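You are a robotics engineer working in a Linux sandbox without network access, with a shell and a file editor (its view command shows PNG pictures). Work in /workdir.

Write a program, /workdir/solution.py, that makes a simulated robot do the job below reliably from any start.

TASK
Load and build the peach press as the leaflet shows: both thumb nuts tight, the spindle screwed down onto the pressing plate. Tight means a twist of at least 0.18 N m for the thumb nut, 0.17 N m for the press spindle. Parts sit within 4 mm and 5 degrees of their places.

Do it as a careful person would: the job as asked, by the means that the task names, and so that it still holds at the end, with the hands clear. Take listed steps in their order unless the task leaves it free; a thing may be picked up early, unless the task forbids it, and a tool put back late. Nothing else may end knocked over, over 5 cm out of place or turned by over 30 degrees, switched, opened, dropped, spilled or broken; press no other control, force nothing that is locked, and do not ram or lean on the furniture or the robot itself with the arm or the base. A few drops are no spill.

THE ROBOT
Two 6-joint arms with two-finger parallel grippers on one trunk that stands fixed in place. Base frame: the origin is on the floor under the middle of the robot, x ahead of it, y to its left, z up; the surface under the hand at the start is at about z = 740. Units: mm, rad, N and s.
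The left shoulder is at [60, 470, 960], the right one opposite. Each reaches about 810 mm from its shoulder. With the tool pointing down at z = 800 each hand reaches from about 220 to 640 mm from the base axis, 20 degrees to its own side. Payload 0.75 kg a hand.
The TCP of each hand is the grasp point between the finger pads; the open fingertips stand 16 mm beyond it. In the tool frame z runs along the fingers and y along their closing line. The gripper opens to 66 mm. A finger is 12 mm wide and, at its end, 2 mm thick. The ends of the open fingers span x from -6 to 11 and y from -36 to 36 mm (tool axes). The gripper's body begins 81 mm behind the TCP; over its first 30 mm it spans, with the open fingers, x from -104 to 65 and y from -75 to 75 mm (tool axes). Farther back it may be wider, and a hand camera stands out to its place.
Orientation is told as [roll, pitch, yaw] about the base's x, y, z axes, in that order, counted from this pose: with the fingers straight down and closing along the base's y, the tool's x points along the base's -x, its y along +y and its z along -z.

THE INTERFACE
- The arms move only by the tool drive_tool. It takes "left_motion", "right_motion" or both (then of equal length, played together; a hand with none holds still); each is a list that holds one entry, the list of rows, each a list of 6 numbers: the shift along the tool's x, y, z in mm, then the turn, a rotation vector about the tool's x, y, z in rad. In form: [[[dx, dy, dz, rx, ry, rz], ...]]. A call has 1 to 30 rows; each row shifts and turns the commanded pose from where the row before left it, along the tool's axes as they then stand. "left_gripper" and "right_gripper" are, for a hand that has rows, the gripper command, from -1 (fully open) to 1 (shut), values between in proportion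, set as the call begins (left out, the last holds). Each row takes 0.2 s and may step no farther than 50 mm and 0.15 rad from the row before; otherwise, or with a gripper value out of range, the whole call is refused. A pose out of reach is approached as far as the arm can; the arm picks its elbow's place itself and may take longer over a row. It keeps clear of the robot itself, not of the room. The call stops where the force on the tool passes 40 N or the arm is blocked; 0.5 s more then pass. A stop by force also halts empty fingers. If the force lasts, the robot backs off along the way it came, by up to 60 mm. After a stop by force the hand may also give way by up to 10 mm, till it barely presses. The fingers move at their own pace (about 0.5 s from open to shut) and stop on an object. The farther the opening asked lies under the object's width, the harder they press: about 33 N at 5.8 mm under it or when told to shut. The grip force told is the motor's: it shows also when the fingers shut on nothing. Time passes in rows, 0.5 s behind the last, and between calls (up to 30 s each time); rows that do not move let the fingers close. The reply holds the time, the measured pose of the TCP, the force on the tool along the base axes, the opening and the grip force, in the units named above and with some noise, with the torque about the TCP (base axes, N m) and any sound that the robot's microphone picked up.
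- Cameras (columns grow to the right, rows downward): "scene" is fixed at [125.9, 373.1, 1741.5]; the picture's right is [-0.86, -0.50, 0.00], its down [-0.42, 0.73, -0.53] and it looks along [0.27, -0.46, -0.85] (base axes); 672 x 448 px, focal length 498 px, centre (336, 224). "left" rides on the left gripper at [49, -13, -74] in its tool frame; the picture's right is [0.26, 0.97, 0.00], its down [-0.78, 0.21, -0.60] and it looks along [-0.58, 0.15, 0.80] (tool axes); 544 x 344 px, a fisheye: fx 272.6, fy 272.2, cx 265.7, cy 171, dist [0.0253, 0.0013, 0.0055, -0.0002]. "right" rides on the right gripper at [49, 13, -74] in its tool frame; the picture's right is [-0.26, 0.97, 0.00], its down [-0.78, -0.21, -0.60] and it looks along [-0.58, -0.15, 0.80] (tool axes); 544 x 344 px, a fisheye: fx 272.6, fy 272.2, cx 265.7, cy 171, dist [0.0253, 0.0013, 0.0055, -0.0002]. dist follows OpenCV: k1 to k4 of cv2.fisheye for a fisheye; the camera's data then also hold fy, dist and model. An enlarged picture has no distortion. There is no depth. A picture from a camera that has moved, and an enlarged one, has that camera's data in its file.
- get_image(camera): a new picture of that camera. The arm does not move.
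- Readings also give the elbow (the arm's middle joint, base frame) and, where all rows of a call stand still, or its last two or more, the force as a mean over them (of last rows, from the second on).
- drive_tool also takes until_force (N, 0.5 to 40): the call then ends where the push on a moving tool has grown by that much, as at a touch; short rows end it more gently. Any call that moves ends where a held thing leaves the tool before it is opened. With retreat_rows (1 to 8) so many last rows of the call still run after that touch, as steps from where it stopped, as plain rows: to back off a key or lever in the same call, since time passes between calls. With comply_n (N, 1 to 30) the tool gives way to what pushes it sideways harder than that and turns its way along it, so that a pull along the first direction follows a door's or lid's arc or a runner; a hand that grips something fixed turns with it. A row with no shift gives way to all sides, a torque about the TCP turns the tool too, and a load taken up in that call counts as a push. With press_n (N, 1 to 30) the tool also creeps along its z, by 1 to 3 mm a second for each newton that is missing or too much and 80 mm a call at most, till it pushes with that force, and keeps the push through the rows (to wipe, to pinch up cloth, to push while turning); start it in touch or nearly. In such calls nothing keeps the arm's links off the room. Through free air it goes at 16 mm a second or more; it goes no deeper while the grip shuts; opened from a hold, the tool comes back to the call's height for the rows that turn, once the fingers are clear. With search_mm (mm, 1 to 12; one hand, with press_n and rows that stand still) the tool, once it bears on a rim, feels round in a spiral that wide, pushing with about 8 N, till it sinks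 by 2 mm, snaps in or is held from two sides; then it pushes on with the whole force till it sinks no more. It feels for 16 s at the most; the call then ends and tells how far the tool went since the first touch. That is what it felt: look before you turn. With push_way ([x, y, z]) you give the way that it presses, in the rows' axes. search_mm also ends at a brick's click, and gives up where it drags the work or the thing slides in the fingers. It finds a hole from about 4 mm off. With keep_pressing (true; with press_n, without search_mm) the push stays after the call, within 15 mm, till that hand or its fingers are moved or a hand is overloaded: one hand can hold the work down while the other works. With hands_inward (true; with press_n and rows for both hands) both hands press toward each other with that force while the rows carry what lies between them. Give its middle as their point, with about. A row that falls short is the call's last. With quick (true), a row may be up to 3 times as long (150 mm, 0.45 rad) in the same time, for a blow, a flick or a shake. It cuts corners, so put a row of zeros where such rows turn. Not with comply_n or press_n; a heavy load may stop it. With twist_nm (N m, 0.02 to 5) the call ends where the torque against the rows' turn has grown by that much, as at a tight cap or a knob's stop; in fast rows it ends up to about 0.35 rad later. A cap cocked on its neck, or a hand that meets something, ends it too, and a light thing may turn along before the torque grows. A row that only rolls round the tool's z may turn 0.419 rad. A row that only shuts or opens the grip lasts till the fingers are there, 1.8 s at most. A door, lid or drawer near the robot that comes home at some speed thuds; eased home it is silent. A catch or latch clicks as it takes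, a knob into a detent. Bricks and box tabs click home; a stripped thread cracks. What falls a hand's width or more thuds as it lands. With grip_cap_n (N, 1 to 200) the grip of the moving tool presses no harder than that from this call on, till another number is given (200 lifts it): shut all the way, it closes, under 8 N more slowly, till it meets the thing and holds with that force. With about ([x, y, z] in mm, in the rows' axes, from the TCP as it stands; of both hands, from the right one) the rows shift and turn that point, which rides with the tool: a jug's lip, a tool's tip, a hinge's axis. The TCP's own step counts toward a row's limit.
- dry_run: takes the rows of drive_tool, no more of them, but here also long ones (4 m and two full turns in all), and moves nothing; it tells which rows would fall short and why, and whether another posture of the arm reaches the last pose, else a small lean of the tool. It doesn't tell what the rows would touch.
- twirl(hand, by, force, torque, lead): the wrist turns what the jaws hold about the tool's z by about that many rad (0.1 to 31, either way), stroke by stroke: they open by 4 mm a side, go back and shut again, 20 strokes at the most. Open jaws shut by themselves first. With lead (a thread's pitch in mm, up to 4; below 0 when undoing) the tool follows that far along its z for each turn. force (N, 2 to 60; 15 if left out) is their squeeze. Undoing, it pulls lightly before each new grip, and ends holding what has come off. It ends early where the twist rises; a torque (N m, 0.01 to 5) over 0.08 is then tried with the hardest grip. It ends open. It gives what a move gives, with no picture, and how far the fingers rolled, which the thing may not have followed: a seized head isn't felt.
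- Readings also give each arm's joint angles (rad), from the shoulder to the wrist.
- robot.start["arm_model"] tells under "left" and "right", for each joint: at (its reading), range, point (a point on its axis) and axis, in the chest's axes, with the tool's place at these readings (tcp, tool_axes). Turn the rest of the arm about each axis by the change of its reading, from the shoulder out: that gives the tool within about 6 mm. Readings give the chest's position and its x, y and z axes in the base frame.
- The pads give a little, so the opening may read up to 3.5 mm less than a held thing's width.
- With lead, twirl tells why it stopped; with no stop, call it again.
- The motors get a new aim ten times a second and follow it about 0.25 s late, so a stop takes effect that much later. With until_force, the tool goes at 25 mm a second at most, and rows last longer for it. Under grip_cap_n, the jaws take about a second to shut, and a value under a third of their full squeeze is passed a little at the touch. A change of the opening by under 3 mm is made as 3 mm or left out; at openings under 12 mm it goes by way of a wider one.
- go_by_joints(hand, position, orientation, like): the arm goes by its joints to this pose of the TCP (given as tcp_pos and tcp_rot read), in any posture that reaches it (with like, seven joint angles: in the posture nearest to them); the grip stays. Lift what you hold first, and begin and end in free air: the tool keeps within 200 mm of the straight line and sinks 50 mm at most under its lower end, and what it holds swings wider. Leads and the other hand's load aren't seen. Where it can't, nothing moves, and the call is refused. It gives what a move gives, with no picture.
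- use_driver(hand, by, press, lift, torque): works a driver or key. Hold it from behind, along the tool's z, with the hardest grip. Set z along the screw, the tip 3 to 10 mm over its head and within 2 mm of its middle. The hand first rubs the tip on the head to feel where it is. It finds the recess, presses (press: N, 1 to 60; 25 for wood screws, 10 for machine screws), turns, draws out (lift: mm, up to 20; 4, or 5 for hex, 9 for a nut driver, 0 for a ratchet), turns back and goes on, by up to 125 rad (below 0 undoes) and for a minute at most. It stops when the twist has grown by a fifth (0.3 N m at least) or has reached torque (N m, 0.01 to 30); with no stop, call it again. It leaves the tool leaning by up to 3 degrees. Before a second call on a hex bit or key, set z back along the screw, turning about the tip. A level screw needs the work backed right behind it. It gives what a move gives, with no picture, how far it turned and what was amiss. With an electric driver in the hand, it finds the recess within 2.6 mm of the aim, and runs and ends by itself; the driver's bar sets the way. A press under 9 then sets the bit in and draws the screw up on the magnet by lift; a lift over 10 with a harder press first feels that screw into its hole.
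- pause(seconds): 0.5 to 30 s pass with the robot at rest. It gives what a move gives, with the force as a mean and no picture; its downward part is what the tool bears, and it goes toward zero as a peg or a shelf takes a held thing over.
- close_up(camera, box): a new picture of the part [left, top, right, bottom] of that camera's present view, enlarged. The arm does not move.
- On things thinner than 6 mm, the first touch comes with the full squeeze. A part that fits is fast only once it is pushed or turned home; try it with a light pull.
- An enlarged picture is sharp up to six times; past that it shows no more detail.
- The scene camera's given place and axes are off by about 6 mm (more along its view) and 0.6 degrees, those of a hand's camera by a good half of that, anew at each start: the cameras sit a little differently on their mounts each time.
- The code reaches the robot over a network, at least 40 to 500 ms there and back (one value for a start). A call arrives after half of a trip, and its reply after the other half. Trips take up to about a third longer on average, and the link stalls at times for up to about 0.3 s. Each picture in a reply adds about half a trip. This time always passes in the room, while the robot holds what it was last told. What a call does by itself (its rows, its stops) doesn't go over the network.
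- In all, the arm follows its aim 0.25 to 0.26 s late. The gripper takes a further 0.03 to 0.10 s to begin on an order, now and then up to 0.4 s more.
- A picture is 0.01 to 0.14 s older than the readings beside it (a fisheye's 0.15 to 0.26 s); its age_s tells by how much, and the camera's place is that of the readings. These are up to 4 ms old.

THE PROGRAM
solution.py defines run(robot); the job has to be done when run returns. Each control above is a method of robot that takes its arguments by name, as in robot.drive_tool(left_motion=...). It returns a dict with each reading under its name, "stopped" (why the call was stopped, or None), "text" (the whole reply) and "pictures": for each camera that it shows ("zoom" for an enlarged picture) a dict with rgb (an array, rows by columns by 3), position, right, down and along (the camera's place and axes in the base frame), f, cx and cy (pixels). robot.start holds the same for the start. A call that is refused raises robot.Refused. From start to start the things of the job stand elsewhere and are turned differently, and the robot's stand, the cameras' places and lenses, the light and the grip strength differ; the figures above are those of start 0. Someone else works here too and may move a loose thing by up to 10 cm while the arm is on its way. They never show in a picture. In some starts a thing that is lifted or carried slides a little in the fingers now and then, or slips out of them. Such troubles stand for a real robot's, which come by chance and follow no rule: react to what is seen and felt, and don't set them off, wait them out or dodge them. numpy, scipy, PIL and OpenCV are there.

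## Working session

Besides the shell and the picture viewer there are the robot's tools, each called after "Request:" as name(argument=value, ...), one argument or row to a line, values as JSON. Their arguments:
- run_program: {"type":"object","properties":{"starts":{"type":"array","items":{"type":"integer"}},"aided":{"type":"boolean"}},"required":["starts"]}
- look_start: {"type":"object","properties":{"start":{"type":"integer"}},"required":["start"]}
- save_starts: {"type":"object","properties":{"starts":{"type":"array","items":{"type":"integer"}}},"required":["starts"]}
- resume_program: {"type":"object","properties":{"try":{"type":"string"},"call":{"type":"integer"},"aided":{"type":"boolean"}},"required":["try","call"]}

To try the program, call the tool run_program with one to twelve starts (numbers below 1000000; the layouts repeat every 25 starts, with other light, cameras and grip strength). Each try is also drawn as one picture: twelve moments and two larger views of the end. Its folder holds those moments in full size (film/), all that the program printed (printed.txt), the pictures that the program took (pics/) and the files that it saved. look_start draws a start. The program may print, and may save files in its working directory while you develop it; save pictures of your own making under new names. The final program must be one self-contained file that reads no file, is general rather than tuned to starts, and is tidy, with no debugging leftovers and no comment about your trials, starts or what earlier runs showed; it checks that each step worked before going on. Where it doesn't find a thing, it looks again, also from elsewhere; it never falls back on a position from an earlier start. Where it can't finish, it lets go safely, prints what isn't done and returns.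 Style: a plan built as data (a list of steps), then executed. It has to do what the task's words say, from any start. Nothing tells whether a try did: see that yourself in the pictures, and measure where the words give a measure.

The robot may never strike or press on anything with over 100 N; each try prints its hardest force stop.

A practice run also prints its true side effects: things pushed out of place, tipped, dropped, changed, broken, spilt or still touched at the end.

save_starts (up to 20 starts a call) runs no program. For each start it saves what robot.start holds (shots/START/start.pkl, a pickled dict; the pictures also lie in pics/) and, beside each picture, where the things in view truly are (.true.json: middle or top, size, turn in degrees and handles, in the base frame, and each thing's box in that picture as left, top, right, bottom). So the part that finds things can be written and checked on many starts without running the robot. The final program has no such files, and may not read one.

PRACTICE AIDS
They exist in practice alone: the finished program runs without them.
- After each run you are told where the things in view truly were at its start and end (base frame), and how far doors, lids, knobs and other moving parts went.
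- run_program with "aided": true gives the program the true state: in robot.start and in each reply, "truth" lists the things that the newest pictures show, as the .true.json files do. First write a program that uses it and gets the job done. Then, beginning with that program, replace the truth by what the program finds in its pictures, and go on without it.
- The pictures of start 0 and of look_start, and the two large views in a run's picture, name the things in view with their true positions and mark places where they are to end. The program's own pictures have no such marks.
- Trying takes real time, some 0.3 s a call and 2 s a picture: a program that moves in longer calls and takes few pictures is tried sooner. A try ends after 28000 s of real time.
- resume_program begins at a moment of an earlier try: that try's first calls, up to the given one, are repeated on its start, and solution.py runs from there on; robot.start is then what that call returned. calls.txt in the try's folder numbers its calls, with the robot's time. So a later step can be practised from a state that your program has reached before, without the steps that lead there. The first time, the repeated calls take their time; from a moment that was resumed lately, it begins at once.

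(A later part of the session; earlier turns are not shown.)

Request:
run_program(
  starts=[132,133,134,135,136,137,138,139,140,141,142,147],
)

```text
start 132: the program ran to its end; ended at 1566 s after 1157 calls; force stops 1, the hardest at 40 N; side effects: none; picture: runs/068_start132/film.png
truly, at the start (base frame, mm): press base middle [437.0, -96.0, 811.0], turned 173.0 degrees; juice pan middle [399.0, 158.0, 753.0], turned 126.0 degrees; drain plate middle [617.0, 167.0, 764.0], turned -68.0 degrees; press sleeve middle [420.0, 294.0, 773.0], turned 109.0 degrees; peach ring middle [460.0, -254.0, 752.0], turned -90.0 degrees; divider plate middle [586.0, 246.0, 762.0], turned -68.0 degrees; peach ring middle [461.0, -330.0, 752.0], turned -90.0 degrees; pressing plate middle [649.0, 88.0, 779.0], turned -68.0 degrees; cross bar middle [701.0, -293.0, 748.0], turned 83.0 degrees; thumb nut middle [347.0, -264.0, 748.0], turned 49.0 degrees; thumb nut middle [739.0, -421.0, 748.0], turned -82.0 degrees; press spindle middle [572.0, -459.0, 756.0], turned 95.0 degrees; fruit dish middle [461.0, -292.0, 744.0], turned -90.0 degrees; spindle rest middle [605.0, -344.0, 760.0], turned -82.0 degrees; plate board middle [617.0, 167.0, 750.0], turned -68.0 degrees
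truly, at the end (base frame, mm): press base middle [403.0, -91.0, 811.0], turned 174.0 degrees; juice pan middle [402.0, -92.0, 765.0], turned 33.0 degrees; drain plate middle [402.0, -92.0, 760.0], turned 26.0 degrees; press sleeve middle [402.0, -91.0, 789.0], turned -151.0 degrees; peach ring middle [403.0, -93.0, 772.0], turned -18.0 degrees; divider plate middle [401.0, -92.0, 782.0], turned -88.0 degrees; peach ring middle [402.0, -93.0, 793.0], turned 11.0 degrees; pressing plate middle [401.0, -90.0, 820.0], turned -119.0 degrees; cross bar middle [402.0, -91.0, 863.0], turned 173.0 degrees; thumb nut middle [480.0, -100.0, 879.0], turned 149.0 degrees; thumb nut middle [325.0, -83.0, 879.0], turned -127.0 degrees; press spindle middle [402.0, -91.0, 879.0], turned 132.0 degrees; fruit dish middle [461.0, -292.0, 744.0], turned -90.0 degrees; spindle rest middle [605.0, -344.0, 760.0], turned -81.0 degrees
Done: look over the table
Done: bring the base within reach
Done: juice pan into the base
Done: drain plate onto the pin
Done: first peach ring
Done: divider plate
Done: second peach ring
Done: sleeve over the stack
Done: upper ring in the middle
Done: pressing plate into the sleeve
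The right arm was stopped on its way.
Done: cross bar onto the studs
first thumb nut: tight at 0.35 N m
Done: first thumb nut, tight
second thumb nut: tight at 0.36 N m
Done: second thumb nut, tight
press spindle: tight at 0.36 N m
Done: spindle down onto the pressing plate, tight
Done: hands clear

start 133: the program ran to its end; ended at 1401 s after 902 calls; force stops 0; side effects: none; picture: runs/068_start133/film.png
truly, at the start (base frame, mm): press base middle [542.0, 21.0, 811.0], turned 72.0 degrees; juice pan middle [358.0, 231.0, 753.0], turned 175.0 degrees; drain plate middle [589.0, 329.0, 764.0], turned -94.0 degrees; press sleeve middle [480.0, 259.0, 773.0], turned -32.0 degrees; peach ring middle [342.0, -294.0, 752.0], turned -87.0 degrees; divider plate middle [595.0, 414.0, 762.0], turned -94.0 degrees; peach ring middle [346.0, -370.0, 752.0], turned -87.0 degrees; pressing plate middle [583.0, 245.0, 779.0], turned -94.0 degrees; cross bar middle [390.0, -34.0, 748.0], turned 103.0 degrees; thumb nut middle [339.0, -173.0, 748.0], turned 25.0 degrees; thumb nut middle [536.0, -410.0, 748.0], turned -137.0 degrees; press spindle middle [493.0, -172.0, 756.0], turned 165.0 degrees; fruit dish middle [344.0, -332.0, 744.0], turned -87.0 degrees; spindle rest middle [607.0, -310.0, 760.0], turned -90.0 degrees; plate board middle [589.0, 329.0, 750.0], turned -94.0 degrees
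truly, at the end (base frame, mm): press base middle [409.0, -54.0, 811.0], turned 130.0 degrees; juice pan middle [408.0, -55.0, 765.0], turned -54.0 degrees; drain plate middle [408.0, -55.0, 760.0], turned -57.0 degrees; press sleeve middle [480.0, 259.0, 773.0], turned -32.0 degrees; peach ring middle [409.0, -55.0, 772.0], turned 28.0 degrees; divider plate middle [396.0, 566.0, 742.0], turned -84.0 degrees; peach ring middle [346.0, -370.0, 752.0], turned -87.0 degrees; pressing plate middle [583.0, 245.0, 779.0], turned -94.0 degrees; cross bar middle [441.0, -344.0, 748.0], turned 91.0 degrees; thumb nut middle [513.0, -342.0, 748.0], turned -5.0 degrees; thumb nut middle [536.0, -410.0, 748.0], turned -137.0 degrees; press spindle middle [507.0, -223.0, 756.0], turned 164.0 degrees; fruit dish middle [344.0, -332.0, 744.0], turned -87.0 degrees; spindle rest middle [607.0, -310.0, 760.0], turned -90.0 degrees; plate board middle [589.0, 329.0, 750.0], turned -94.0 degrees
Done: look over the table
cross bar: looking for it again
Done: bring the base within reach
Done: juice pan into the base
Done: drain plate onto the pin
Done: first peach ring
divider plate: the divider plate cannot be passed to the other hand
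divider plate: looking for it again
divider plate: the divider plate cannot be passed to the other hand
divider plate: looking for it again
divider plate: the divider plate cannot be passed to the other hand
divider plate: looking for it again
divider plate: the divider plate cannot be passed to the other hand
divider plate: looking for it again
divider plate: the divider plate cannot be passed to the other hand
divider plate: looking for it again
divider plate: the divider plate cannot be passed to the other hand
divider plate: looking for it again
divider plate: the divider plate cannot be passed to the other hand
divider plate: looking for it again
divider plate: the divider plate cannot be passed to the other hand
divider plate: looking for it again
divider plate: the divider plate cannot be passed to the other hand
divider plate: looking for it again
divider plate: the divider plate cannot be passed to the other hand
divider plate: looking for it again
divider plate: the divider plate cannot be passed to the other hand
divider plate: looking for it again
divider plate: the divider plate cannot be passed to the other hand
divider plate: looking for it again
Stopped: the divider plate could not be put in its place. Not done: divider plate; second peach ring; sleeve over the stack; upper ring in the middle; pressing plate into the sleeve; cross bar onto the studs; first thumb nut, tight; second thumb nut, tight; spindle down onto the pressing plate, tight; hands clear

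start 134: the program ran to its end; ended at 1627 s after 1075 calls; force stops 0; side effects: none; picture: runs/068_start134/film.png
truly, at the start (base frame, mm): press base middle [314.0, -12.0, 811.0], turned -1.0 degrees; juice pan middle [405.0, 147.0, 753.0], turned 8.0 degrees; drain plate middle [580.0, 222.0, 764.0], turned -93.0 degrees; press sleeve middle [454.0, 312.0, 773.0], turned -27.0 degrees; peach ring middle [273.0, -303.0, 752.0], turned -90.0 degrees; divider plate middle [584.0, 307.0, 762.0], turned -93.0 degrees; peach ring middle [272.0, -379.0, 752.0], turned -90.0 degrees; pressing plate middle [575.0, 137.0, 779.0], turned -93.0 degrees; cross bar middle [582.0, -521.0, 748.0], turned -93.0 degrees; thumb nut middle [554.0, -114.0, 748.0], turned -108.0 degrees; thumb nut middle [291.0, -161.0, 748.0], turned -47.0 degrees; press spindle middle [405.0, -243.0, 756.0], turned -124.0 degrees; fruit dish middle [272.0, -341.0, 744.0], turned -90.0 degrees; spindle rest middle [507.0, -360.0, 760.0], turned -90.0 degrees
truly, at the end (base frame, mm): press base middle [299.0, -42.0, 811.0], turned -14.0 degrees; juice pan middle [299.0, -42.0, 765.0], turned 40.0 degrees; drain plate middle [300.0, -42.0, 760.0], turned 10.0 degrees; press sleeve middle [299.0, -41.0, 789.0], turned -58.0 degrees; peach ring middle [298.0, -43.0, 772.0], turned -119.0 degrees; divider plate middle [299.0, -42.0, 782.0], turned -136.0 degrees; peach ring middle [299.0, -42.0, 793.0], turned -104.0 degrees; pressing plate middle [300.0, -41.0, 820.0], turned -121.0 degrees; cross bar middle [299.0, -43.0, 863.0], turned 166.0 degrees; thumb nut middle [223.0, -24.0, 879.0], turned -99.0 degrees; thumb nut middle [375.0, -60.0, 879.0], turned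 33.0 degrees; press spindle middle [299.0, -43.0, 879.0], turned -169.0 degrees; spindle rest middle [507.0, -360.0, 760.0], turned -90.0 degrees; fruit dish middle [272.0, -341.0, 744.0], turned -90.0 degrees
Done: look over the table
Done: bring the base within reach
Done: juice pan into the base
Done: drain plate onto the pin
Done: first peach ring
Done: divider plate
Done: second peach ring
Done: sleeve over the stack
Done: upper ring in the middle
Done: pressing plate into the sleeve
Done: cross bar onto the studs
first thumb nut: tight at 0.35 N m
Done: first thumb nut, tight
second thumb nut: tight at 0.37 N m
Done: second thumb nut, tight
press spindle: tight at 0.34 N m
Done: spindle down onto the pressing plate, tight
Done: hands clear

start 135: the program ran to its end; ended at 1791 s after 1162 calls; force stops 1, the hardest at 40 N; side effects: none; picture: runs/068_start135/film.png
truly, at the start (base frame, mm): press base middle [329.0, -138.0, 811.0], turned -143.0 degrees; juice pan middle [280.0, 102.0, 753.0], turned 177.0 degrees; drain plate middle [502.0, 264.0, 764.0], turned -106.0 degrees; press sleeve middle [278.0, 243.0, 773.0], turned -175.0 degrees; peach ring middle [296.0, -369.0, 752.0], turned -88.0 degrees; divider plate middle [525.0, 346.0, 762.0], turned -106.0 degrees; peach ring middle [298.0, -445.0, 752.0], turned -88.0 degrees; pressing plate middle [478.0, 182.0, 779.0], turned -106.0 degrees; cross bar middle [606.0, -96.0, 748.0], turned 119.0 degrees; thumb nut middle [506.0, -306.0, 748.0], turned 48.0 degrees; thumb nut middle [414.0, -308.0, 748.0], turned 8.0 degrees; press spindle middle [605.0, -366.0, 758.0], turned 52.0 degrees; fruit dish middle [297.0, -407.0, 744.0], turned -88.0 degrees; plate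 board middle [502.0, 264.0, 750.0], turned -106.0 degrees
truly, at the end (base frame, mm): press base middle [329.0, -138.0, 811.0], turned -142.0 degrees; juice pan middle [329.0, -139.0, 765.0], turned 180.0 degrees; press sleeve middle [329.0, -137.0, 789.0], turned 33.0 degrees; peach ring middle [329.0, -137.0, 793.0], turned -61.0 degrees; pressing plate middle [330.0, -138.0, 820.0], turned 172.0 degrees; cross bar middle [328.0, -139.0, 863.0], turned 38.0 degrees; thumb nut middle [267.0, -186.0, 879.0], turned 46.0 degrees; thumb nut middle [391.0, -90.0, 879.0], turned 2.0 degrees; press spindle middle [328.0, -139.0, 879.0], turned 162.0 degrees; fruit dish middle [297.0, -407.0, 744.0], turned -88.0 degrees; spindle rest middle [600.0, -316.0, 760.0], turned -79.0 degrees; plate board middle [502.0, 264.0, 750.0], turned -106.0 degrees
Done: look over the table
Done: bring the base within reach
Done: juice pan into the base
Done: drain plate onto the pin
Done: first peach ring
Done: divider plate
Done: second peach ring
press sleeve: it does not sit well, taking it up again
Done: sleeve over the stack
Done: upper ring in the middle
pressing plate: no hold, trying again
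Done: pressing plate into the sleeve
The left arm was stopped on its way.
The left arm was stopped on its way.
cross bar: it does not go down, trying again
Done: cross bar onto the studs
first thumb nut: tight at 0.34 N m
Done: first thumb nut, tight
second thumb nut: tight at 0.35 N m
Done: second thumb nut, tight
press spindle: tight at 0.36 N m
Done: spindle down onto the pressing plate, tight
Done: hands clear

start 136: the program ran to its end; ended at 1957 s after 1207 calls; force stops 0; side effects: none; picture: runs/068_start136/film.png
truly, at the start (base frame, mm): press base middle [572.0, -145.0, 811.0], turned -104.0 degrees; juice pan middle [411.0, 76.0, 753.0], turned -161.0 degrees; drain plate middle [568.0, 116.0, 764.0], turned -104.0 degrees; press sleeve middle [503.0, 360.0, 773.0], turned -75.0 degrees; peach ring middle [378.0, -381.0, 752.0], turned -98.0 degrees; divider plate middle [589.0, 199.0, 762.0], turned -104.0 degrees; peach ring middle [368.0, -456.0, 752.0], turned -98.0 degrees; pressing plate middle [547.0, 34.0, 779.0], turned -104.0 degrees; cross bar middle [399.0, -272.0, 753.0], turned -77.0 degrees; thumb nut middle [433.0, -92.0, 748.0], turned -147.0 degrees; thumb nut middle [361.0, -571.0, 748.0], turned 7.0 degrees; press spindle middle [457.0, -575.0, 756.0], turned -48.0 degrees; plate board middle [568.0, 116.0, 750.0], turned -104.0 degrees; fruit dish middle [373.0, -419.0, 744.0], turned -98.0 degrees; spindle rest middle [557.0, -410.0, 760.0], turned -90.0 degrees
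truly, at the end (base frame, mm): press base middle [348.0, -111.0, 811.0], turned -179.0 degrees; juice pan middle [348.0, -110.0, 765.0], turned -143.0 degrees; drain plate middle [348.0, -110.0, 760.0], turned -131.0 degrees; press sleeve middle [348.0, -111.0, 789.0], turned -21.0 degrees; peach ring middle [347.0, -111.0, 772.0], turned -111.0 degrees; divider plate middle [348.0, -110.0, 782.0], turned 165.0 degrees; pressing plate middle [348.0, -110.0, 820.0], turned -133.0 degrees; cross bar middle [347.0, -111.0, 863.0], turned -179.0 degrees; thumb nut middle [426.0, -110.0, 879.0], turned -168.0 degrees; thumb nut middle [270.0, -112.0, 879.0], turned 74.0 degrees; press spindle middle [347.0, -111.0, 879.0], turned -101.0 degrees; fruit dish middle [373.0, -419.0, 744.0], turned -98.0 degrees; spindle rest middle [557.0, -410.0, 760.0], turned -90.0 degrees
Done: look over the table
Done: bring the base within reach
Done: juice pan into the base
Done: drain plate onto the pin
Done: first peach ring
Done: divider plate
Done: second peach ring
press sleeve: the press sleeve slipped out of the fingers
press sleeve: looking for it again
Done: sleeve over the stack
Done: upper ring in the middle
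Done: pressing plate into the sleeve
Done: cross bar onto the studs
first thumb nut: tight at 0.36 N m
Done: first thumb nut, tight
second thumb nut: tight at 0.36 N m
Done: second thumb nut, tight
press spindle: tight at 0.34 N m
Done: spindle down onto the pressing plate, tight
Done: hands clear

start 137: the program ran to its end; ended at 1659 s after 1079 calls; force stops 0; side effects: none; picture: runs/068_start137/film.png
truly, at the start (base frame, mm): press base middle [308.0, -139.0, 811.0], turned 175.0 degrees; juice pan middle [352.0, 47.0, 753.0], turned -5.0 degrees; drain plate middle [581.0, 259.0, 764.0], turned -89.0 degrees; press sleeve middle [297.0, 332.0, 773.0], turned 2.0 degrees; peach ring middle [385.0, -404.0, 752.0], turned -115.0 degrees; divider plate middle [579.0, 344.0, 762.0], turned -89.0 degrees; peach ring middle [353.0, -473.0, 752.0], turned -115.0 degrees; pressing plate middle [582.0, 174.0, 779.0], turned -89.0 degrees; cross bar middle [306.0, -446.0, 753.0], turned 67.0 degrees; thumb nut middle [542.0, -40.0, 748.0], turned -129.0 degrees; thumb nut middle [618.0, -93.0, 748.0], turned -64.0 degrees; press spindle middle [589.0, -280.0, 756.0], turned 148.0 degrees; spindle rest middle [507.0, -360.0, 760.0], turned -90.0 degrees; fruit dish middle [369.0, -438.0, 744.0], turned -115.0 degrees; plate board middle [581.0, 259.0, 750.0], turned -89.0 degrees; leaflet middle [767.0, 1.0, 873.0], turned -93.0 degrees
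truly, at the end (base frame, mm): press base middle [308.0, -139.0, 811.0], turned 175.0 degrees; juice pan middle [309.0, -139.0, 765.0], turned 21.0 degrees; drain plate middle [308.0, -139.0, 760.0], turned -61.0 degrees; press sleeve middle [308.0, -139.0, 789.0], turned 148.0 degrees; peach ring middle [309.0, -139.0, 772.0], turned -105.0 degrees; divider plate middle [308.0, -139.0, 782.0], turned -94.0 degrees; pressing plate middle [307.0, -139.0, 820.0], turned -155.0 degrees; cross bar middle [308.0, -140.0, 863.0], turned -5.0 degrees; thumb nut middle [231.0, -132.0, 879.0], turned 19.0 degrees; thumb nut middle [386.0, -147.0, 879.0], turned 22.0 degrees; press spindle middle [308.0, -140.0, 879.0], turned -120.0 degrees; fruit dish middle [369.0, -438.0, 744.0], turned -115.0 degrees; spindle rest middle [507.0, -360.0, 760.0], turned -90.0 degrees
Done: look over the table
Done: bring the base within reach
Done: juice pan into the base
drain plate: it does not sit well, taking it up again
Done: drain plate onto the pin
Done: first peach ring
Done: divider plate
Done: second peach ring
Done: sleeve over the stack
Done: upper ring in the middle
Done: pressing plate into the sleeve
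Done: cross bar onto the studs
first thumb nut: tight at 0.38 N m
Done: first thumb nut, tight
second thumb nut: tight at 0.35 N m
Done: second thumb nut, tight
press spindle: tight at 0.34 N m
Done: spindle down onto the pressing plate, tight
Done: hands clear

start 138: the program ran to its end; ended at 1591 s after 1181 calls; force stops 0; side effects: none; picture: runs/068_start138/film.png
truly, at the start (base frame, mm): press base middle [402.0, 21.0, 811.0], turned -167.0 degrees; juice pan middle [375.0, 265.0, 753.0], turned 115.0 degrees; drain plate middle [579.0, 219.0, 764.0], turned -86.0 degrees; press sleeve middle [381.0, 401.0, 773.0], turned -90.0 degrees; peach ring middle [306.0, -286.0, 752.0], turned -95.0 degrees; divider plate middle [574.0, 304.0, 762.0], turned -86.0 degrees; peach ring middle [300.0, -362.0, 752.0], turned -95.0 degrees; pressing plate middle [585.0, 135.0, 779.0], turned -86.0 degrees; cross bar middle [624.0, -294.0, 758.0], turned 159.0 degrees; thumb nut middle [508.0, -108.0, 748.0], turned 40.0 degrees; thumb nut middle [461.0, -290.0, 748.0], turned -56.0 degrees; press spindle middle [308.0, -488.0, 756.0], turned -32.0 degrees; fruit dish middle [303.0, -324.0, 744.0], turned -95.0 degrees; spindle rest middle [603.0, -241.0, 760.0], turned -84.0 degrees
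truly, at the end (base frame, mm): press base middle [366.0, -75.0, 811.0], turned 158.0 degrees; juice pan middle [366.0, -75.0, 765.0], turned 171.0 degrees; drain plate middle [366.0, -76.0, 760.0], turned 60.0 degrees; press sleeve middle [365.0, -74.0, 789.0], turned -52.0 degrees; peach ring middle [365.0, -76.0, 772.0], turned -131.0 degrees; divider plate middle [367.0, -75.0, 782.0], turned -93.0 degrees; peach ring middle [364.0, -76.0, 793.0], turned -117.0 degrees; pressing plate middle [367.0, -74.0, 820.0], turned -149.0 degrees; cross bar middle [366.0, -75.0, 863.0], turned 158.0 degrees; thumb nut middle [438.0, -105.0, 879.0], turned -12.0 degrees; thumb nut middle [294.0, -46.0, 879.0], turned -28.0 degrees; press spindle middle [366.0, -75.0, 879.0], turned -142.0 degrees; fruit dish middle [303.0, -324.0, 744.0], turned -95.0 degrees; spindle rest middle [603.0, -242.0, 760.0], turned -84.0 degrees
Done: look over the table
Done: bring the base within reach
Done: juice pan into the base
drain plate: it does not sit well, taking it up again
Done: drain plate onto the pin
Done: first peach ring
Done: divider plate
Done: second peach ring
Done: sleeve over the stack
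Done: upper ring in the middle
Done: pressing plate into the sleeve
Done: cross bar onto the studs
first thumb nut: tight at 0.34 N m
Done: first thumb nut, tight
second thumb nut: tight at 0.35 N m
Done: second thumb nut, tight
press spindle: tight at 0.33 N m
Done: spindle down onto the pressing plate, tight
Done: hands clear

start 139: the program ran to its end; ended at 1954 s after 1122 calls; force stops 0; side effects: none; picture: runs/068_start139/film.png
truly, at the start (base frame, mm): press base middle [551.0, -25.0, 811.0], turned -112.0 degrees; juice pan middle [346.0, 168.0, 753.0], turned 134.0 degrees; drain plate middle [532.0, 308.0, 764.0], turned -93.0 degrees; press sleeve middle [335.0, 333.0, 773.0], turned -101.0 degrees; peach ring middle [337.0, -272.0, 752.0], turned -90.0 degrees; divider plate middle [536.0, 393.0, 762.0], turned -93.0 degrees; peach ring middle [337.0, -348.0, 752.0], turned -90.0 degrees; pressing plate middle [528.0, 223.0, 779.0], turned -93.0 degrees; cross bar middle [435.0, -370.0, 748.0], turned -77.0 degrees; thumb nut middle [322.0, -453.0, 748.0], turned -42.0 degrees; thumb nut middle [253.0, -322.0, 748.0], turned -33.0 degrees; press spindle middle [624.0, -290.0, 771.0], turned 117.0 degrees; fruit dish middle [337.0, -310.0, 744.0], turned -90.0 degrees; plate board middle [532.0, 308.0, 750.0], turned -93.0 degrees; spindle rest middle [612.0, -332.0, 760.0], turned -93.0 degrees
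truly, at the end (base frame, mm): press base middle [379.0, -65.0, 811.0], turned -41.0 degrees; juice pan middle [378.0, -65.0, 765.0], turned -140.0 degrees; drain plate middle [378.0, -65.0, 760.0], turned 30.0 degrees; press sleeve middle [379.0, -64.0, 789.0], turned 90.0 degrees; peach ring middle [377.0, -64.0, 772.0], turned 123.0 degrees; divider plate middle [379.0, -64.0, 782.0], turned -104.0 degrees; peach ring middle [379.0, -66.0, 793.0], turned -11.0 degrees; pressing plate middle [379.0, -64.0, 820.0], turned -2.0 degrees; cross bar middle [379.0, -66.0, 863.0], turned 139.0 degrees; thumb nut middle [320.0, -14.0, 879.0], turned 83.0 degrees; thumb nut middle [437.0, -117.0, 879.0], turned 47.0 degrees; press spindle middle [379.0, -66.0, 879.0], turned 170.0 degrees; fruit dish middle [337.0, -310.0, 744.0], turned -90.0 degrees; spindle rest middle [612.0, -332.0, 760.0], turned -93.0 degrees; plate board middle [532.0, 308.0, 750.0], turned -93.0 degrees
Done: look over the table
Done: bring the base within reach
Done: juice pan into the base
Done: drain plate onto the pin
first peach ring: it does not sit well, taking it up again
Done: first peach ring
Done: divider plate
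Done: second peach ring
press sleeve: the press sleeve slipped out of the fingers
press sleeve: looking for it again
Done: sleeve over the stack
Done: upper ring in the middle
Done: pressing plate into the sleeve
Done: cross bar onto the studs
first thumb nut: tight at 0.35 N m
Done: first thumb nut, tight
second thumb nut: tight at 0.39 N m
Done: second thumb nut, tight
press spindle: tight at 0.45 N m
Done: spindle down onto the pressing plate, tight
Done: hands clear

start 140: the program ran to its end; ended at 1659 s after 1206 calls; force stops 0; side effects: none; picture: runs/068_start140/film.png
truly, at the start (base frame, mm): press base middle [432.0, -6.0, 811.0], turned -39.0 degrees; juice pan middle [263.0, 205.0, 753.0], turned 179.0 degrees; drain plate middle [448.0, 267.0, 764.0], turned -88.0 degrees; press sleeve middle [308.0, 387.0, 773.0], turned -177.0 degrees; peach ring middle [247.0, -241.0, 752.0], turned -103.0 degrees; divider plate middle [444.0, 352.0, 762.0], turned -88.0 degrees; peach ring middle [229.0, -315.0, 752.0], turned -103.0 degrees; pressing plate middle [451.0, 182.0, 779.0], turned -88.0 degrees; cross bar middle [303.0, -423.0, 748.0], turned 163.0 degrees; thumb nut middle [277.0, -123.0, 748.0], turned 104.0 degrees; thumb nut middle [363.0, -387.0, 748.0], turned 84.0 degrees; press spindle middle [705.0, -362.0, 756.0], turned -14.0 degrees; plate board middle [448.0, 267.0, 750.0], turned -88.0 degrees; fruit dish middle [238.0, -278.0, 744.0], turned -103.0 degrees; leaflet middle [692.0, 65.0, 873.0], turned -84.0 degrees; spindle rest middle [457.0, -310.0, 760.0], turned -90.0 degrees
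truly, at the end (base frame, mm): press base middle [321.0, -30.0, 811.0], turned -11.0 degrees; juice pan middle [321.0, -30.0, 765.0], turned -87.0 degrees; drain plate middle [320.0, -30.0, 760.0], turned -98.0 degrees; press sleeve middle [321.0, -30.0, 789.0], turned -131.0 degrees; peach ring middle [319.0, -29.0, 772.0], turned 5.0 degrees; divider plate middle [320.0, -30.0, 782.0], turned 139.0 degrees; peach ring middle [321.0, -31.0, 793.0], turned 29.0 degrees; pressing plate middle [320.0, -30.0, 820.0], turned -113.0 degrees; cross bar middle [321.0, -30.0, 863.0], turned 168.0 degrees; thumb nut middle [397.0, -46.0, 879.0], turned -64.0 degrees; thumb nut middle [244.0, -15.0, 879.0], turned 136.0 degrees; press spindle middle [321.0, -30.0, 879.0], turned -5.0 degrees; spindle rest middle [457.0, -310.0, 760.0], turned -90.0 degrees; plate board middle [448.0, 267.0, 750.0], turned -88.0 degrees; fruit dish middle [238.0, -278.0, 744.0], turned -103.0 degrees
Done: look over the table
Done: bring the base within reach
Done: juice pan into the base
Done: drain plate onto the pin
first peach ring: it does not sit well, taking it up again
Done: first peach ring
Done: divider plate
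second peach ring: it does not sit well, taking it up again
second peach ring: it does not sit well, taking it up again
Done: second peach ring
Done: sleeve over the stack
Done: upper ring in the middle
Done: pressing plate into the sleeve
Done: cross bar onto the studs
first thumb nut: tight at 0.37 N m
Done: first thumb nut, tight
second thumb nut: tight at 0.34 N m
Done: second thumb nut, tight
press spindle: tight at 0.34 N m
Done: spindle down onto the pressing plate, tight
Done: hands clear

start 141: the program ran to its end; ended at 1464 s after 1070 calls; force stops 0; side effects: none; picture: runs/068_start141/film.png
truly, at the start (base frame, mm): press base middle [489.0, -26.0, 811.0], turned 81.0 degrees; juice pan middle [414.0, 207.0, 753.0], turned 25.0 degrees; drain plate middle [598.0, 315.0, 764.0], turned -118.0 degrees; press sleeve middle [397.0, 402.0, 773.0], turned -177.0 degrees; peach ring middle [319.0, -261.0, 752.0], turned -105.0 degrees; divider plate middle [638.0, 391.0, 762.0], turned -118.0 degrees; peach ring middle [300.0, -335.0, 752.0], turned -105.0 degrees; pressing plate middle [559.0, 240.0, 779.0], turned -118.0 degrees; cross bar middle [348.0, -391.0, 752.0], turned 52.0 degrees; thumb nut middle [363.0, -75.0, 748.0], turned -122.0 degrees; thumb nut middle [611.0, 50.0, 748.0], turned 153.0 degrees; press spindle middle [657.0, -380.0, 756.0], turned 7.0 degrees; fruit dish middle [310.0, -298.0, 744.0], turned -105.0 degrees; plate board middle [598.0, 315.0, 750.0], turned -118.0 degrees; spindle rest middle [557.0, -310.0, 760.0], turned -90.0 degrees
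truly, at the end (base frame, mm): press base middle [358.0, -40.0, 811.0], turned 133.0 degrees; juice pan middle [357.0, -41.0, 765.0], turned 24.0 degrees; drain plate middle [358.0, -41.0, 760.0], turned -119.0 degrees; press sleeve middle [358.0, -40.0, 789.0], turned -36.0 degrees; peach ring middle [358.0, -42.0, 793.0], turned -31.0 degrees; divider plate middle [357.0, -40.0, 782.0], turned -107.0 degrees; peach ring middle [357.0, -41.0, 772.0], turned 176.0 degrees; pressing plate middle [358.0, -41.0, 820.0], turned -179.0 degrees; cross bar middle [357.0, -40.0, 863.0], turned 133.0 degrees; thumb nut middle [305.0, 17.0, 879.0], turned -127.0 degrees; thumb nut middle [411.0, -98.0, 879.0], turned 106.0 degrees; press spindle middle [357.0, -40.0, 879.0], turned 168.0 degrees; fruit dish middle [316.0, -300.0, 744.0], turned -105.0 degrees; spindle rest middle [557.0, -310.0, 760.0], turned -90.0 degrees
Done: look over the table
Done: bring the base within reach
Done: juice pan into the base
Done: drain plate onto the pin
Done: first peach ring
Done: divider plate
Done: second peach ring
Done: sleeve over the stack
Done: upper ring in the middle
Done: pressing plate into the sleeve
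Done: cross bar onto the studs
first thumb nut: tight at 0.35 N m
Done: first thumb nut, tight
second thumb nut: tight at 0.36 N m
Done: second thumb nut, tight
press spindle: tight at 0.34 N m
Done: spindle down onto the pressing plate, tight
Done: hands clear

start 142: the program ran to its end; ended at 1665 s after 1169 calls; force stops 0; side effects: none; picture: runs/068_start142/film.png
truly, at the start (base frame, mm): press base middle [543.0, -24.0, 811.0], turned 104.0 degrees; juice pan middle [300.0, 84.0, 753.0], turned -47.0 degrees; drain plate middle [504.0, 235.0, 764.0], turned -93.0 degrees; press sleeve middle [401.0, 383.0, 773.0], turned 174.0 degrees; peach ring middle [268.0, -359.0, 752.0], turned -79.0 degrees; divider plate middle [508.0, 320.0, 762.0], turned -93.0 degrees; peach ring middle [283.0, -434.0, 752.0], turned -79.0 degrees; pressing plate middle [500.0, 150.0, 779.0], turned -93.0 degrees; cross bar middle [513.0, -336.0, 758.0], turned -169.0 degrees; thumb nut middle [309.0, -147.0, 748.0], turned 90.0 degrees; thumb nut middle [375.0, -128.0, 748.0], turned 161.0 degrees; spindle rest middle [434.0, -400.0, 760.0], turned -100.0 degrees; fruit dish middle [275.0, -396.0, 744.0], turned -79.0 degrees; leaflet middle [754.0, -112.0, 873.0], turned -91.0 degrees; plate board middle [504.0, 235.0, 750.0], turned -93.0 degrees
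truly, at the end (base frame, mm): press base middle [343.0, -114.0, 811.0], turned 36.0 degrees; juice pan middle [342.0, -114.0, 765.0], turned -45.0 degrees; drain plate middle [342.0, -113.0, 760.0], turned -70.0 degrees; press sleeve middle [341.0, -113.0, 789.0], turned -31.0 degrees; peach ring middle [343.0, -113.0, 772.0], turned -135.0 degrees; peach ring middle [344.0, -113.0, 793.0], turned -61.0 degrees; pressing plate middle [343.0, -114.0, 820.0], turned -145.0 degrees; cross bar middle [343.0, -114.0, 863.0], turned -144.0 degrees; thumb nut middle [280.0, -160.0, 879.0], turned 64.0 degrees; thumb nut middle [406.0, -69.0, 879.0], turned 137.0 degrees; press spindle middle [343.0, -114.0, 879.0], turned -45.0 degrees; spindle rest middle [434.0, -400.0, 760.0], turned -100.0 degrees; fruit dish middle [275.0, -396.0, 744.0], turned -79.0 degrees; plate board middle [504.0, 235.0, 750.0], turned -93.0 degrees
Done: look over the table
juice pan: looking for it again
Done: bring the base within reach
Done: juice pan into the base
Done: drain plate onto the pin
Done: first peach ring
Done: divider plate
second peach ring: it does not sit well, taking it up again
Done: second peach ring
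Done: sleeve over the stack
Done: upper ring in the middle
pressing plate: it does not sit well, taking it up again
Done: pressing plate into the sleeve
Done: cross bar onto the studs
first thumb nut: tight at 0.35 N m
Done: first thumb nut, tight
second thumb nut: tight at 0.38 N m
Done: second thumb nut, tight
press spindle: tight at 0.33 N m
Done: spindle down onto the pressing plate, tight
Done: hands clear

start 147: the program ran to its end; ended at 1642 s after 1129 calls; force stops 0; side effects: none; picture: runs/068_start147/film.png
truly, at the start (base frame, mm): press base middle [468.0, -114.0, 811.0], turned 160.0 degrees; juice pan middle [305.0, 152.0, 753.0], turned -95.0 degrees; drain plate middle [505.0, 232.0, 764.0], turned -109.0 degrees; press sleeve middle [326.0, 309.0, 773.0], turned 100.0 degrees; peach ring middle [331.0, -331.0, 752.0], turned -69.0 degrees; divider plate middle [533.0, 312.0, 762.0], turned -109.0 degrees; peach ring middle [358.0, -403.0, 752.0], turned -69.0 degrees; pressing plate middle [477.0, 152.0, 779.0], turned -109.0 degrees; cross bar middle [622.0, -353.0, 753.0], turned 172.0 degrees; thumb nut middle [311.0, 20.0, 748.0], turned -46.0 degrees; thumb nut middle [273.0, -107.0, 748.0], turned -168.0 degrees; press spindle middle [474.0, -524.0, 756.0], turned 66.0 degrees; fruit dish middle [345.0, -367.0, 744.0], turned -69.0 degrees; plate board middle [505.0, 232.0, 750.0], turned -109.0 degrees
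truly, at the end (base frame, mm): press base middle [360.0, -112.0, 811.0], turned 172.0 degrees; juice pan middle [360.0, -113.0, 765.0], turned 108.0 degrees; press sleeve middle [359.0, -111.0, 789.0], turned -152.0 degrees; peach ring middle [361.0, -111.0, 772.0], turned -110.0 degrees; peach ring middle [360.0, -111.0, 793.0], turned -91.0 degrees; pressing plate middle [361.0, -111.0, 820.0], turned 114.0 degrees; cross bar middle [360.0, -111.0, 863.0], turned 172.0 degrees; thumb nut middle [437.0, -123.0, 879.0], turned -87.0 degrees; thumb nut middle [283.0, -100.0, 879.0], turned -59.0 degrees; press spindle middle [360.0, -111.0, 879.0], turned -20.0 degrees; fruit dish middle [345.0, -367.0, 744.0], turned -69.0 degrees; spindle rest middle [651.0, -399.0, 760.0], turned -108.0 degrees; plate board middle [505.0, 232.0, 750.0], turned -109.0 degrees
Done: look over the table
Done: bring the base within reach
Done: juice pan into the base
Done: drain plate onto the pin
Done: first peach ring
Done: divider plate
Done: second peach ring
press sleeve: it does not go down, trying again
Done: sleeve over the stack
Done: upper ring in the middle
Done: pressing plate into the sleeve
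Done: cross bar onto the studs
first thumb nut: tight at 0.37 N m
Done: first thumb nut, tight
second thumb nut: tight at 0.34 N m
Done: second thumb nut, tight
press spindle: tight at 0.34 N m
Done: spindle down onto the pressing plate, tight
Done: hands clear
```

```bash
cd /workdir; diff -rq src tmp/src_068; cmp solution.py tmp/solution_068.py; cat src/g_grips.py; ls runs/068_start133/pics | grep png | sort -n | tr '\n' ' '
```

```text
# ---------------------------------------------------------------- grips

STAND_OFF = 48.0
LINE_OF_SIGHT = unit(np.array([-49.0, 0, 74]))    # from the camera to the pads, in the tool's axes


def pinch(point, lowest, tilt, flip, roll=0.0):
    """A tool pose with the pads at a point, closing along y, and the fingertips down to z = lowest."""
    beyond = (point[2] - lowest - 5.5 * abs(np.sin(tilt))) / (np.cos(tilt) * np.cos(roll))
    return (shift(*point) @ turn('x', roll) @ pointing(0, tilt, flip)
            @ shift(-2 * min(abs(tilt) / 0.2, 1), 0, min(beyond, 16) - 16))


@dataclass
class Grips:
    """The ways to hold a shape, as (tool pose in the shape's frame, cost), and how to work the fingers."""
    ways: list
    width: float
    opening: float
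    release: float
    squeeze: float = 200.0
    drop: float = 0.8       # from how high the thing is let go
    overhang: float = 0.0   # how much higher on the bare table, for the fingertips to stay off it
    sight: tuple = (0, 60)  # from how many degrees off its axis the hand's camera measures it well
    square: bool = False    # whether the pads should lie flat on it when it is seated

    @cached_property
    def tools(self):
        return np.array([tool for tool, _ in self.ways])

    @cached_property
    def costs(self):
        return np.array([cost for _, cost in self.ways])

    @cached_property
    def sight_costs(self):
        angle = np.arccos(-self.tools[:, 2, :3] @ LINE_OF_SIGHT) / DEG
        beyond = np.maximum(np.maximum(self.sight[0] - angle, angle - self.sight[1]), 0)
        return np.where(beyond < 22, (beyond / 12) ** 2, np.inf)

    @cached_property
    def slant_costs(self):
        return np.where(self.square & (np.abs(self.tools[:, 2, 1]) > 0.1), np.inf, 0)


def pinches(point, lowest, tilts=(0, 12, 24, 34, 44), roll=0.0, cost=0.0):
    return [(pinch(point, lowest, tilt * DEG, flip, roll * DEG), cost + (tilt / 45) ** 2)
            for tilt in tilts for flip in (0, np.pi)]


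def odd_pinches(point, depth, tilts, roll=0.0):
    """Grips from the side or the foot of a thing, with the fingertips `depth` mm beyond a point."""
    return [(shift(*point) @ turn('x', roll * DEG) @ pointing(0, tilt * DEG, flip) @ shift(-2, 0, depth - 16),
             abs(180 - tilt) / 30) for tilt in tilts for flip in (0, np.pi)]


EITHER_WAY = (0, 16, -16, 32, -32)
GRIPS = {
    PAN: Grips(pinches((0, 51.3, 19), 11, (*EITHER_WAY, 42, -42), roll=-20), width=2, opening=26, release=15),
    DRAIN: Grips(pinches((0, 0, 4), -2) + pinches((0, 0, 5), 1.2, (0, 12, 24), cost=3), 56, OPEN, 64, drop=3),
    RING: Grips(pinches((0, 0, 9), 2.5), width=52, opening=64, release=OPEN, squeeze=3.5),
    DIVIDER: Grips(pinches((0, 0, 2.5), -3.5) + pinches((0, 0, 3), 1, (0, 12), cost=3), 56, OPEN, OPEN, overhang=4),
    SLEEVE: Grips(pinches((0, 31, 60), 51, EITHER_WAY) + pinches((0, 31, 60), 51, (46, -46), cost=3), 3, 20, 13),
    PRESSER: Grips(pinches((0, 0, 28), 20), width=22, opening=40, release=32, drop=2.5),
    BAR: Grips([way for x in (0, 25, -25, 50, -50) for roll in (0, 14, -14)
                for way in pinches((x, 0, 9), 6 if roll else 3, (0, 15, 30, 42), roll, (x / 25) ** 2 + abs(roll) / 7)],
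               width=30, opening=44, release=42, square=True),
    NUT: Grips(pinches((0, 0, 11), 3), width=30, opening=46, release=40, sight=(0, 48)),
    SPINDLE: Grips([(shift(z=69) @ pointing(0, tilt * DEG, flip) @ shift(-2 * (tilt > 0), 0, -back),
                     (tilt + 12 * back) / 100)
                    for back in (4, 10) for tilt in (0, 30, 45, 60, 75, 90, 105, 120) for flip in (0, np.pi)],
                   width=48, opening=60, release=58, sight=(20, 60)),
}
# A thing that has fallen over is taken up by one of these, for the other hand to take it from there.
ODD_GRIPS = [
    (RING, Grips(odd_pinches((0, 0, 8), 7, [110, 130, 150]), 52, 64, 62, squeeze=3.5)),
    (SLEEVE, Grips(odd_pinches((0, 31, 7), 5, [120, 132, 228, 240]), 3, 20, 13)),
    (PRESSER, Grips(odd_pinches((0, 0, 3.4), 6, [110, 130, 150, 170]), 56, OPEN, OPEN)),
    (BAR, Grips([way for x in (25, -25) for way in odd_pinches((x, 0, 8), 4, [140, 160, 180])], 30, 44, 42)),
    (BAR, Grips([way for x in (30, -30) for way in odd_pinches((x, 0, 8), 6, [140, 160, 180], 90)], 16, 32, 28)),
    (NUT, Grips(odd_pinches((0, 0, 11.2), 7, [118, 132]) + odd_pinches((0, 0, 11), 3.3, [145, 163, 180]), 30, 46, 40)),
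    (SPINDLE, Grips(odd_pinches((0, 0, 68), 4, [135, 150]), 48, 60, 58)),
]
# The shut fingertips in the hole of a ring, where they have some play.
POKE = Grips([(shift(z=12.5) @ pointing(0, tilt * DEG, flip) @ shift(-2.5, 0, -16), tilt / 5)
              for tilt in (0, 10) for flip in (0, np.pi)], width=0, opening=0, release=0)
POKE_PLAY = 2.8
HOLES = {BAR: spots((0, *POSTS), [0], 16), NUT: spots([0], [0], 17)}


def likenesses(shape):
    """The turns after which a shape looks the same."""
    return turn('z', np.arange(0, 2 * np.pi - 1e-6, shape.symmetry or 15 * DEG))


def strain(joints, spare=0.0):
    """The cost of a posture: near a joint's end, the stretched elbow or the straight wrist the arm is less exact."""
    margin = joint_margin(joints)
    cost = (3 * np.maximum(0.25 - margin, 0) + 2 * np.maximum(0.85 - joints[..., 2], 0)
            + 3 * np.maximum(0.65 - joints[..., 4], 0) + 0.08 * np.abs(joints[..., 3]) + 0.04 * np.abs(joints[..., 5]))
    return np.where(margin > spare, cost, np.inf)


def work_postures(arm, tools, rise):
    """The postures met at a thing: gripping it, drawing the fingers away, and holding it `rise` mm higher."""
    return arm.solve(np.stack([tools @ shift(z=-back) for back in (0, 8, 22, STAND_OFF)] + [shift(z=rise) @ tools], -3))


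def reach_costs(arm, tools, rise, spare=0.0):
    joints = work_postures(arm, tools, rise)
    smooth = np.abs(joints - joints[..., :1, :]).max((-1, -2)) < 0.7
    return np.where(smooth, strain(joints, spare).max(-1), np.inf)


def work_costs(room, arm, left_out, tools, opening, rise, graze=0.0, spare=0.0):
    """The cost of working at each of the tool poses.

    It is infinite where the arm lacks more than `graze` mm of room, or a joint has less than `spare` rad left.
    """
    costs = reach_costs(arm, tools, rise, spare)
    possible = np.isfinite(costs)
    if possible.any():
        gaps = room.gaps(arm, work_postures(arm, tools[possible], rise), opening, left_out)
        tips, body = gaps[..., :TIP_SPHERES].min(-1), gaps[..., TIP_SPHERES:].min((-1, -2))
        lacking = np.maximum(np.maximum(-tips[:, 0], 1 - tips[:, 1:].min(1)), 0) + 2 * np.maximum(2 - body, 0)
        costs[possible] += (3 / (1 + tips[:, 1:].min(1).clip(0)) + 6 / (6 + tips[:, 3].clip(0)) + 8 / (4 + body.clip(0))
                            + np.where(lacking > graze, np.inf, 4 * (lacking > 0) + 3 * lacking))
    return costs
000_left.png 000_right.png 000_scene.png 011_zoom.png 014_zoom.png 018_zoom.png 021_zoom.png 026_zoom.png 030_zoom.png 033_zoom.png 037_zoom.png 042_zoom.png 046_zoom.png 050_zoom.png 055_zoom.png 060_zoom.png 064_zoom.png 068_zoom.png 072_zoom.png 078_zoom.png 082_zoom.png 087_zoom.png 093_zoom.png 099_zoom.png 104_zoom.png 108_zoom.png 111_zoom.png 120_zoom.png 125_zoom.png 131_zoom.png 153_zoom.png 165_zoom.png 172_zoom.png 189_zoom.png 202_zoom.png 209_zoom.png 227_zoom.png 240_zoom.png 247_zoom.png 266_zoom.png 273_zoom.png 293_zoom.png 295_zoom.png 311_zoom.png 316_zoom.png 318_zoom.png 325_zoom.png 342_zoom.png 352_zoom.png 360_zoom.png 378_zoom.png 382_zoom.png 386_zoom.png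 388_zoom.png 401_zoom.png 408_zoom.png 410_zoom.png 416_zoom.png 437_zoom.png 439_zoom.png 446_zoom.png 451_zoom.png 453_zoom.png 461_zoom.png 479_zoom.png 484_zoom.png 494_zoom.png 500_zoom.png 505_zoom.png 522_zoom.png 525_zoom.png 534_zoom.png 541_zoom.png 546_zoom.png 562_zoom.png 566_zoom.png 578_zoom.png 584_zoom.png 589_zoom.png 607_zoom.png 610_zoom.png 620_zoom.png 626_zoom.png 632_zoom.png 648_zoom.png 651_zoom.png 661_zoom.png 668_zoom.png 673_zoom.png 687_zoom.png 690_zoom.png 703_zoom.png 709_zoom.png 714_zoom.png 732_zoom.png 736_zoom.png 748_zoom.png 754_zoom.png 759_zoom.png 771_zoom.png 775_zoom.png 785_zoom.png 791_zoom.png 796_zoom.png 809_zoom.png 813_zoom.png 823_zoom.png 829_zoom.png 834_zoom.png 850_zoom.png 853_zoom.png 866_zoom.png 872_zoom.png 877_zoom.png 894_zoom.png 897_zoom.png 908_zoom.png 915_zoom.png 920_zoom.png 940_zoom.png 943_zoom.png 954_zoom.png 960_zoom.png 
```

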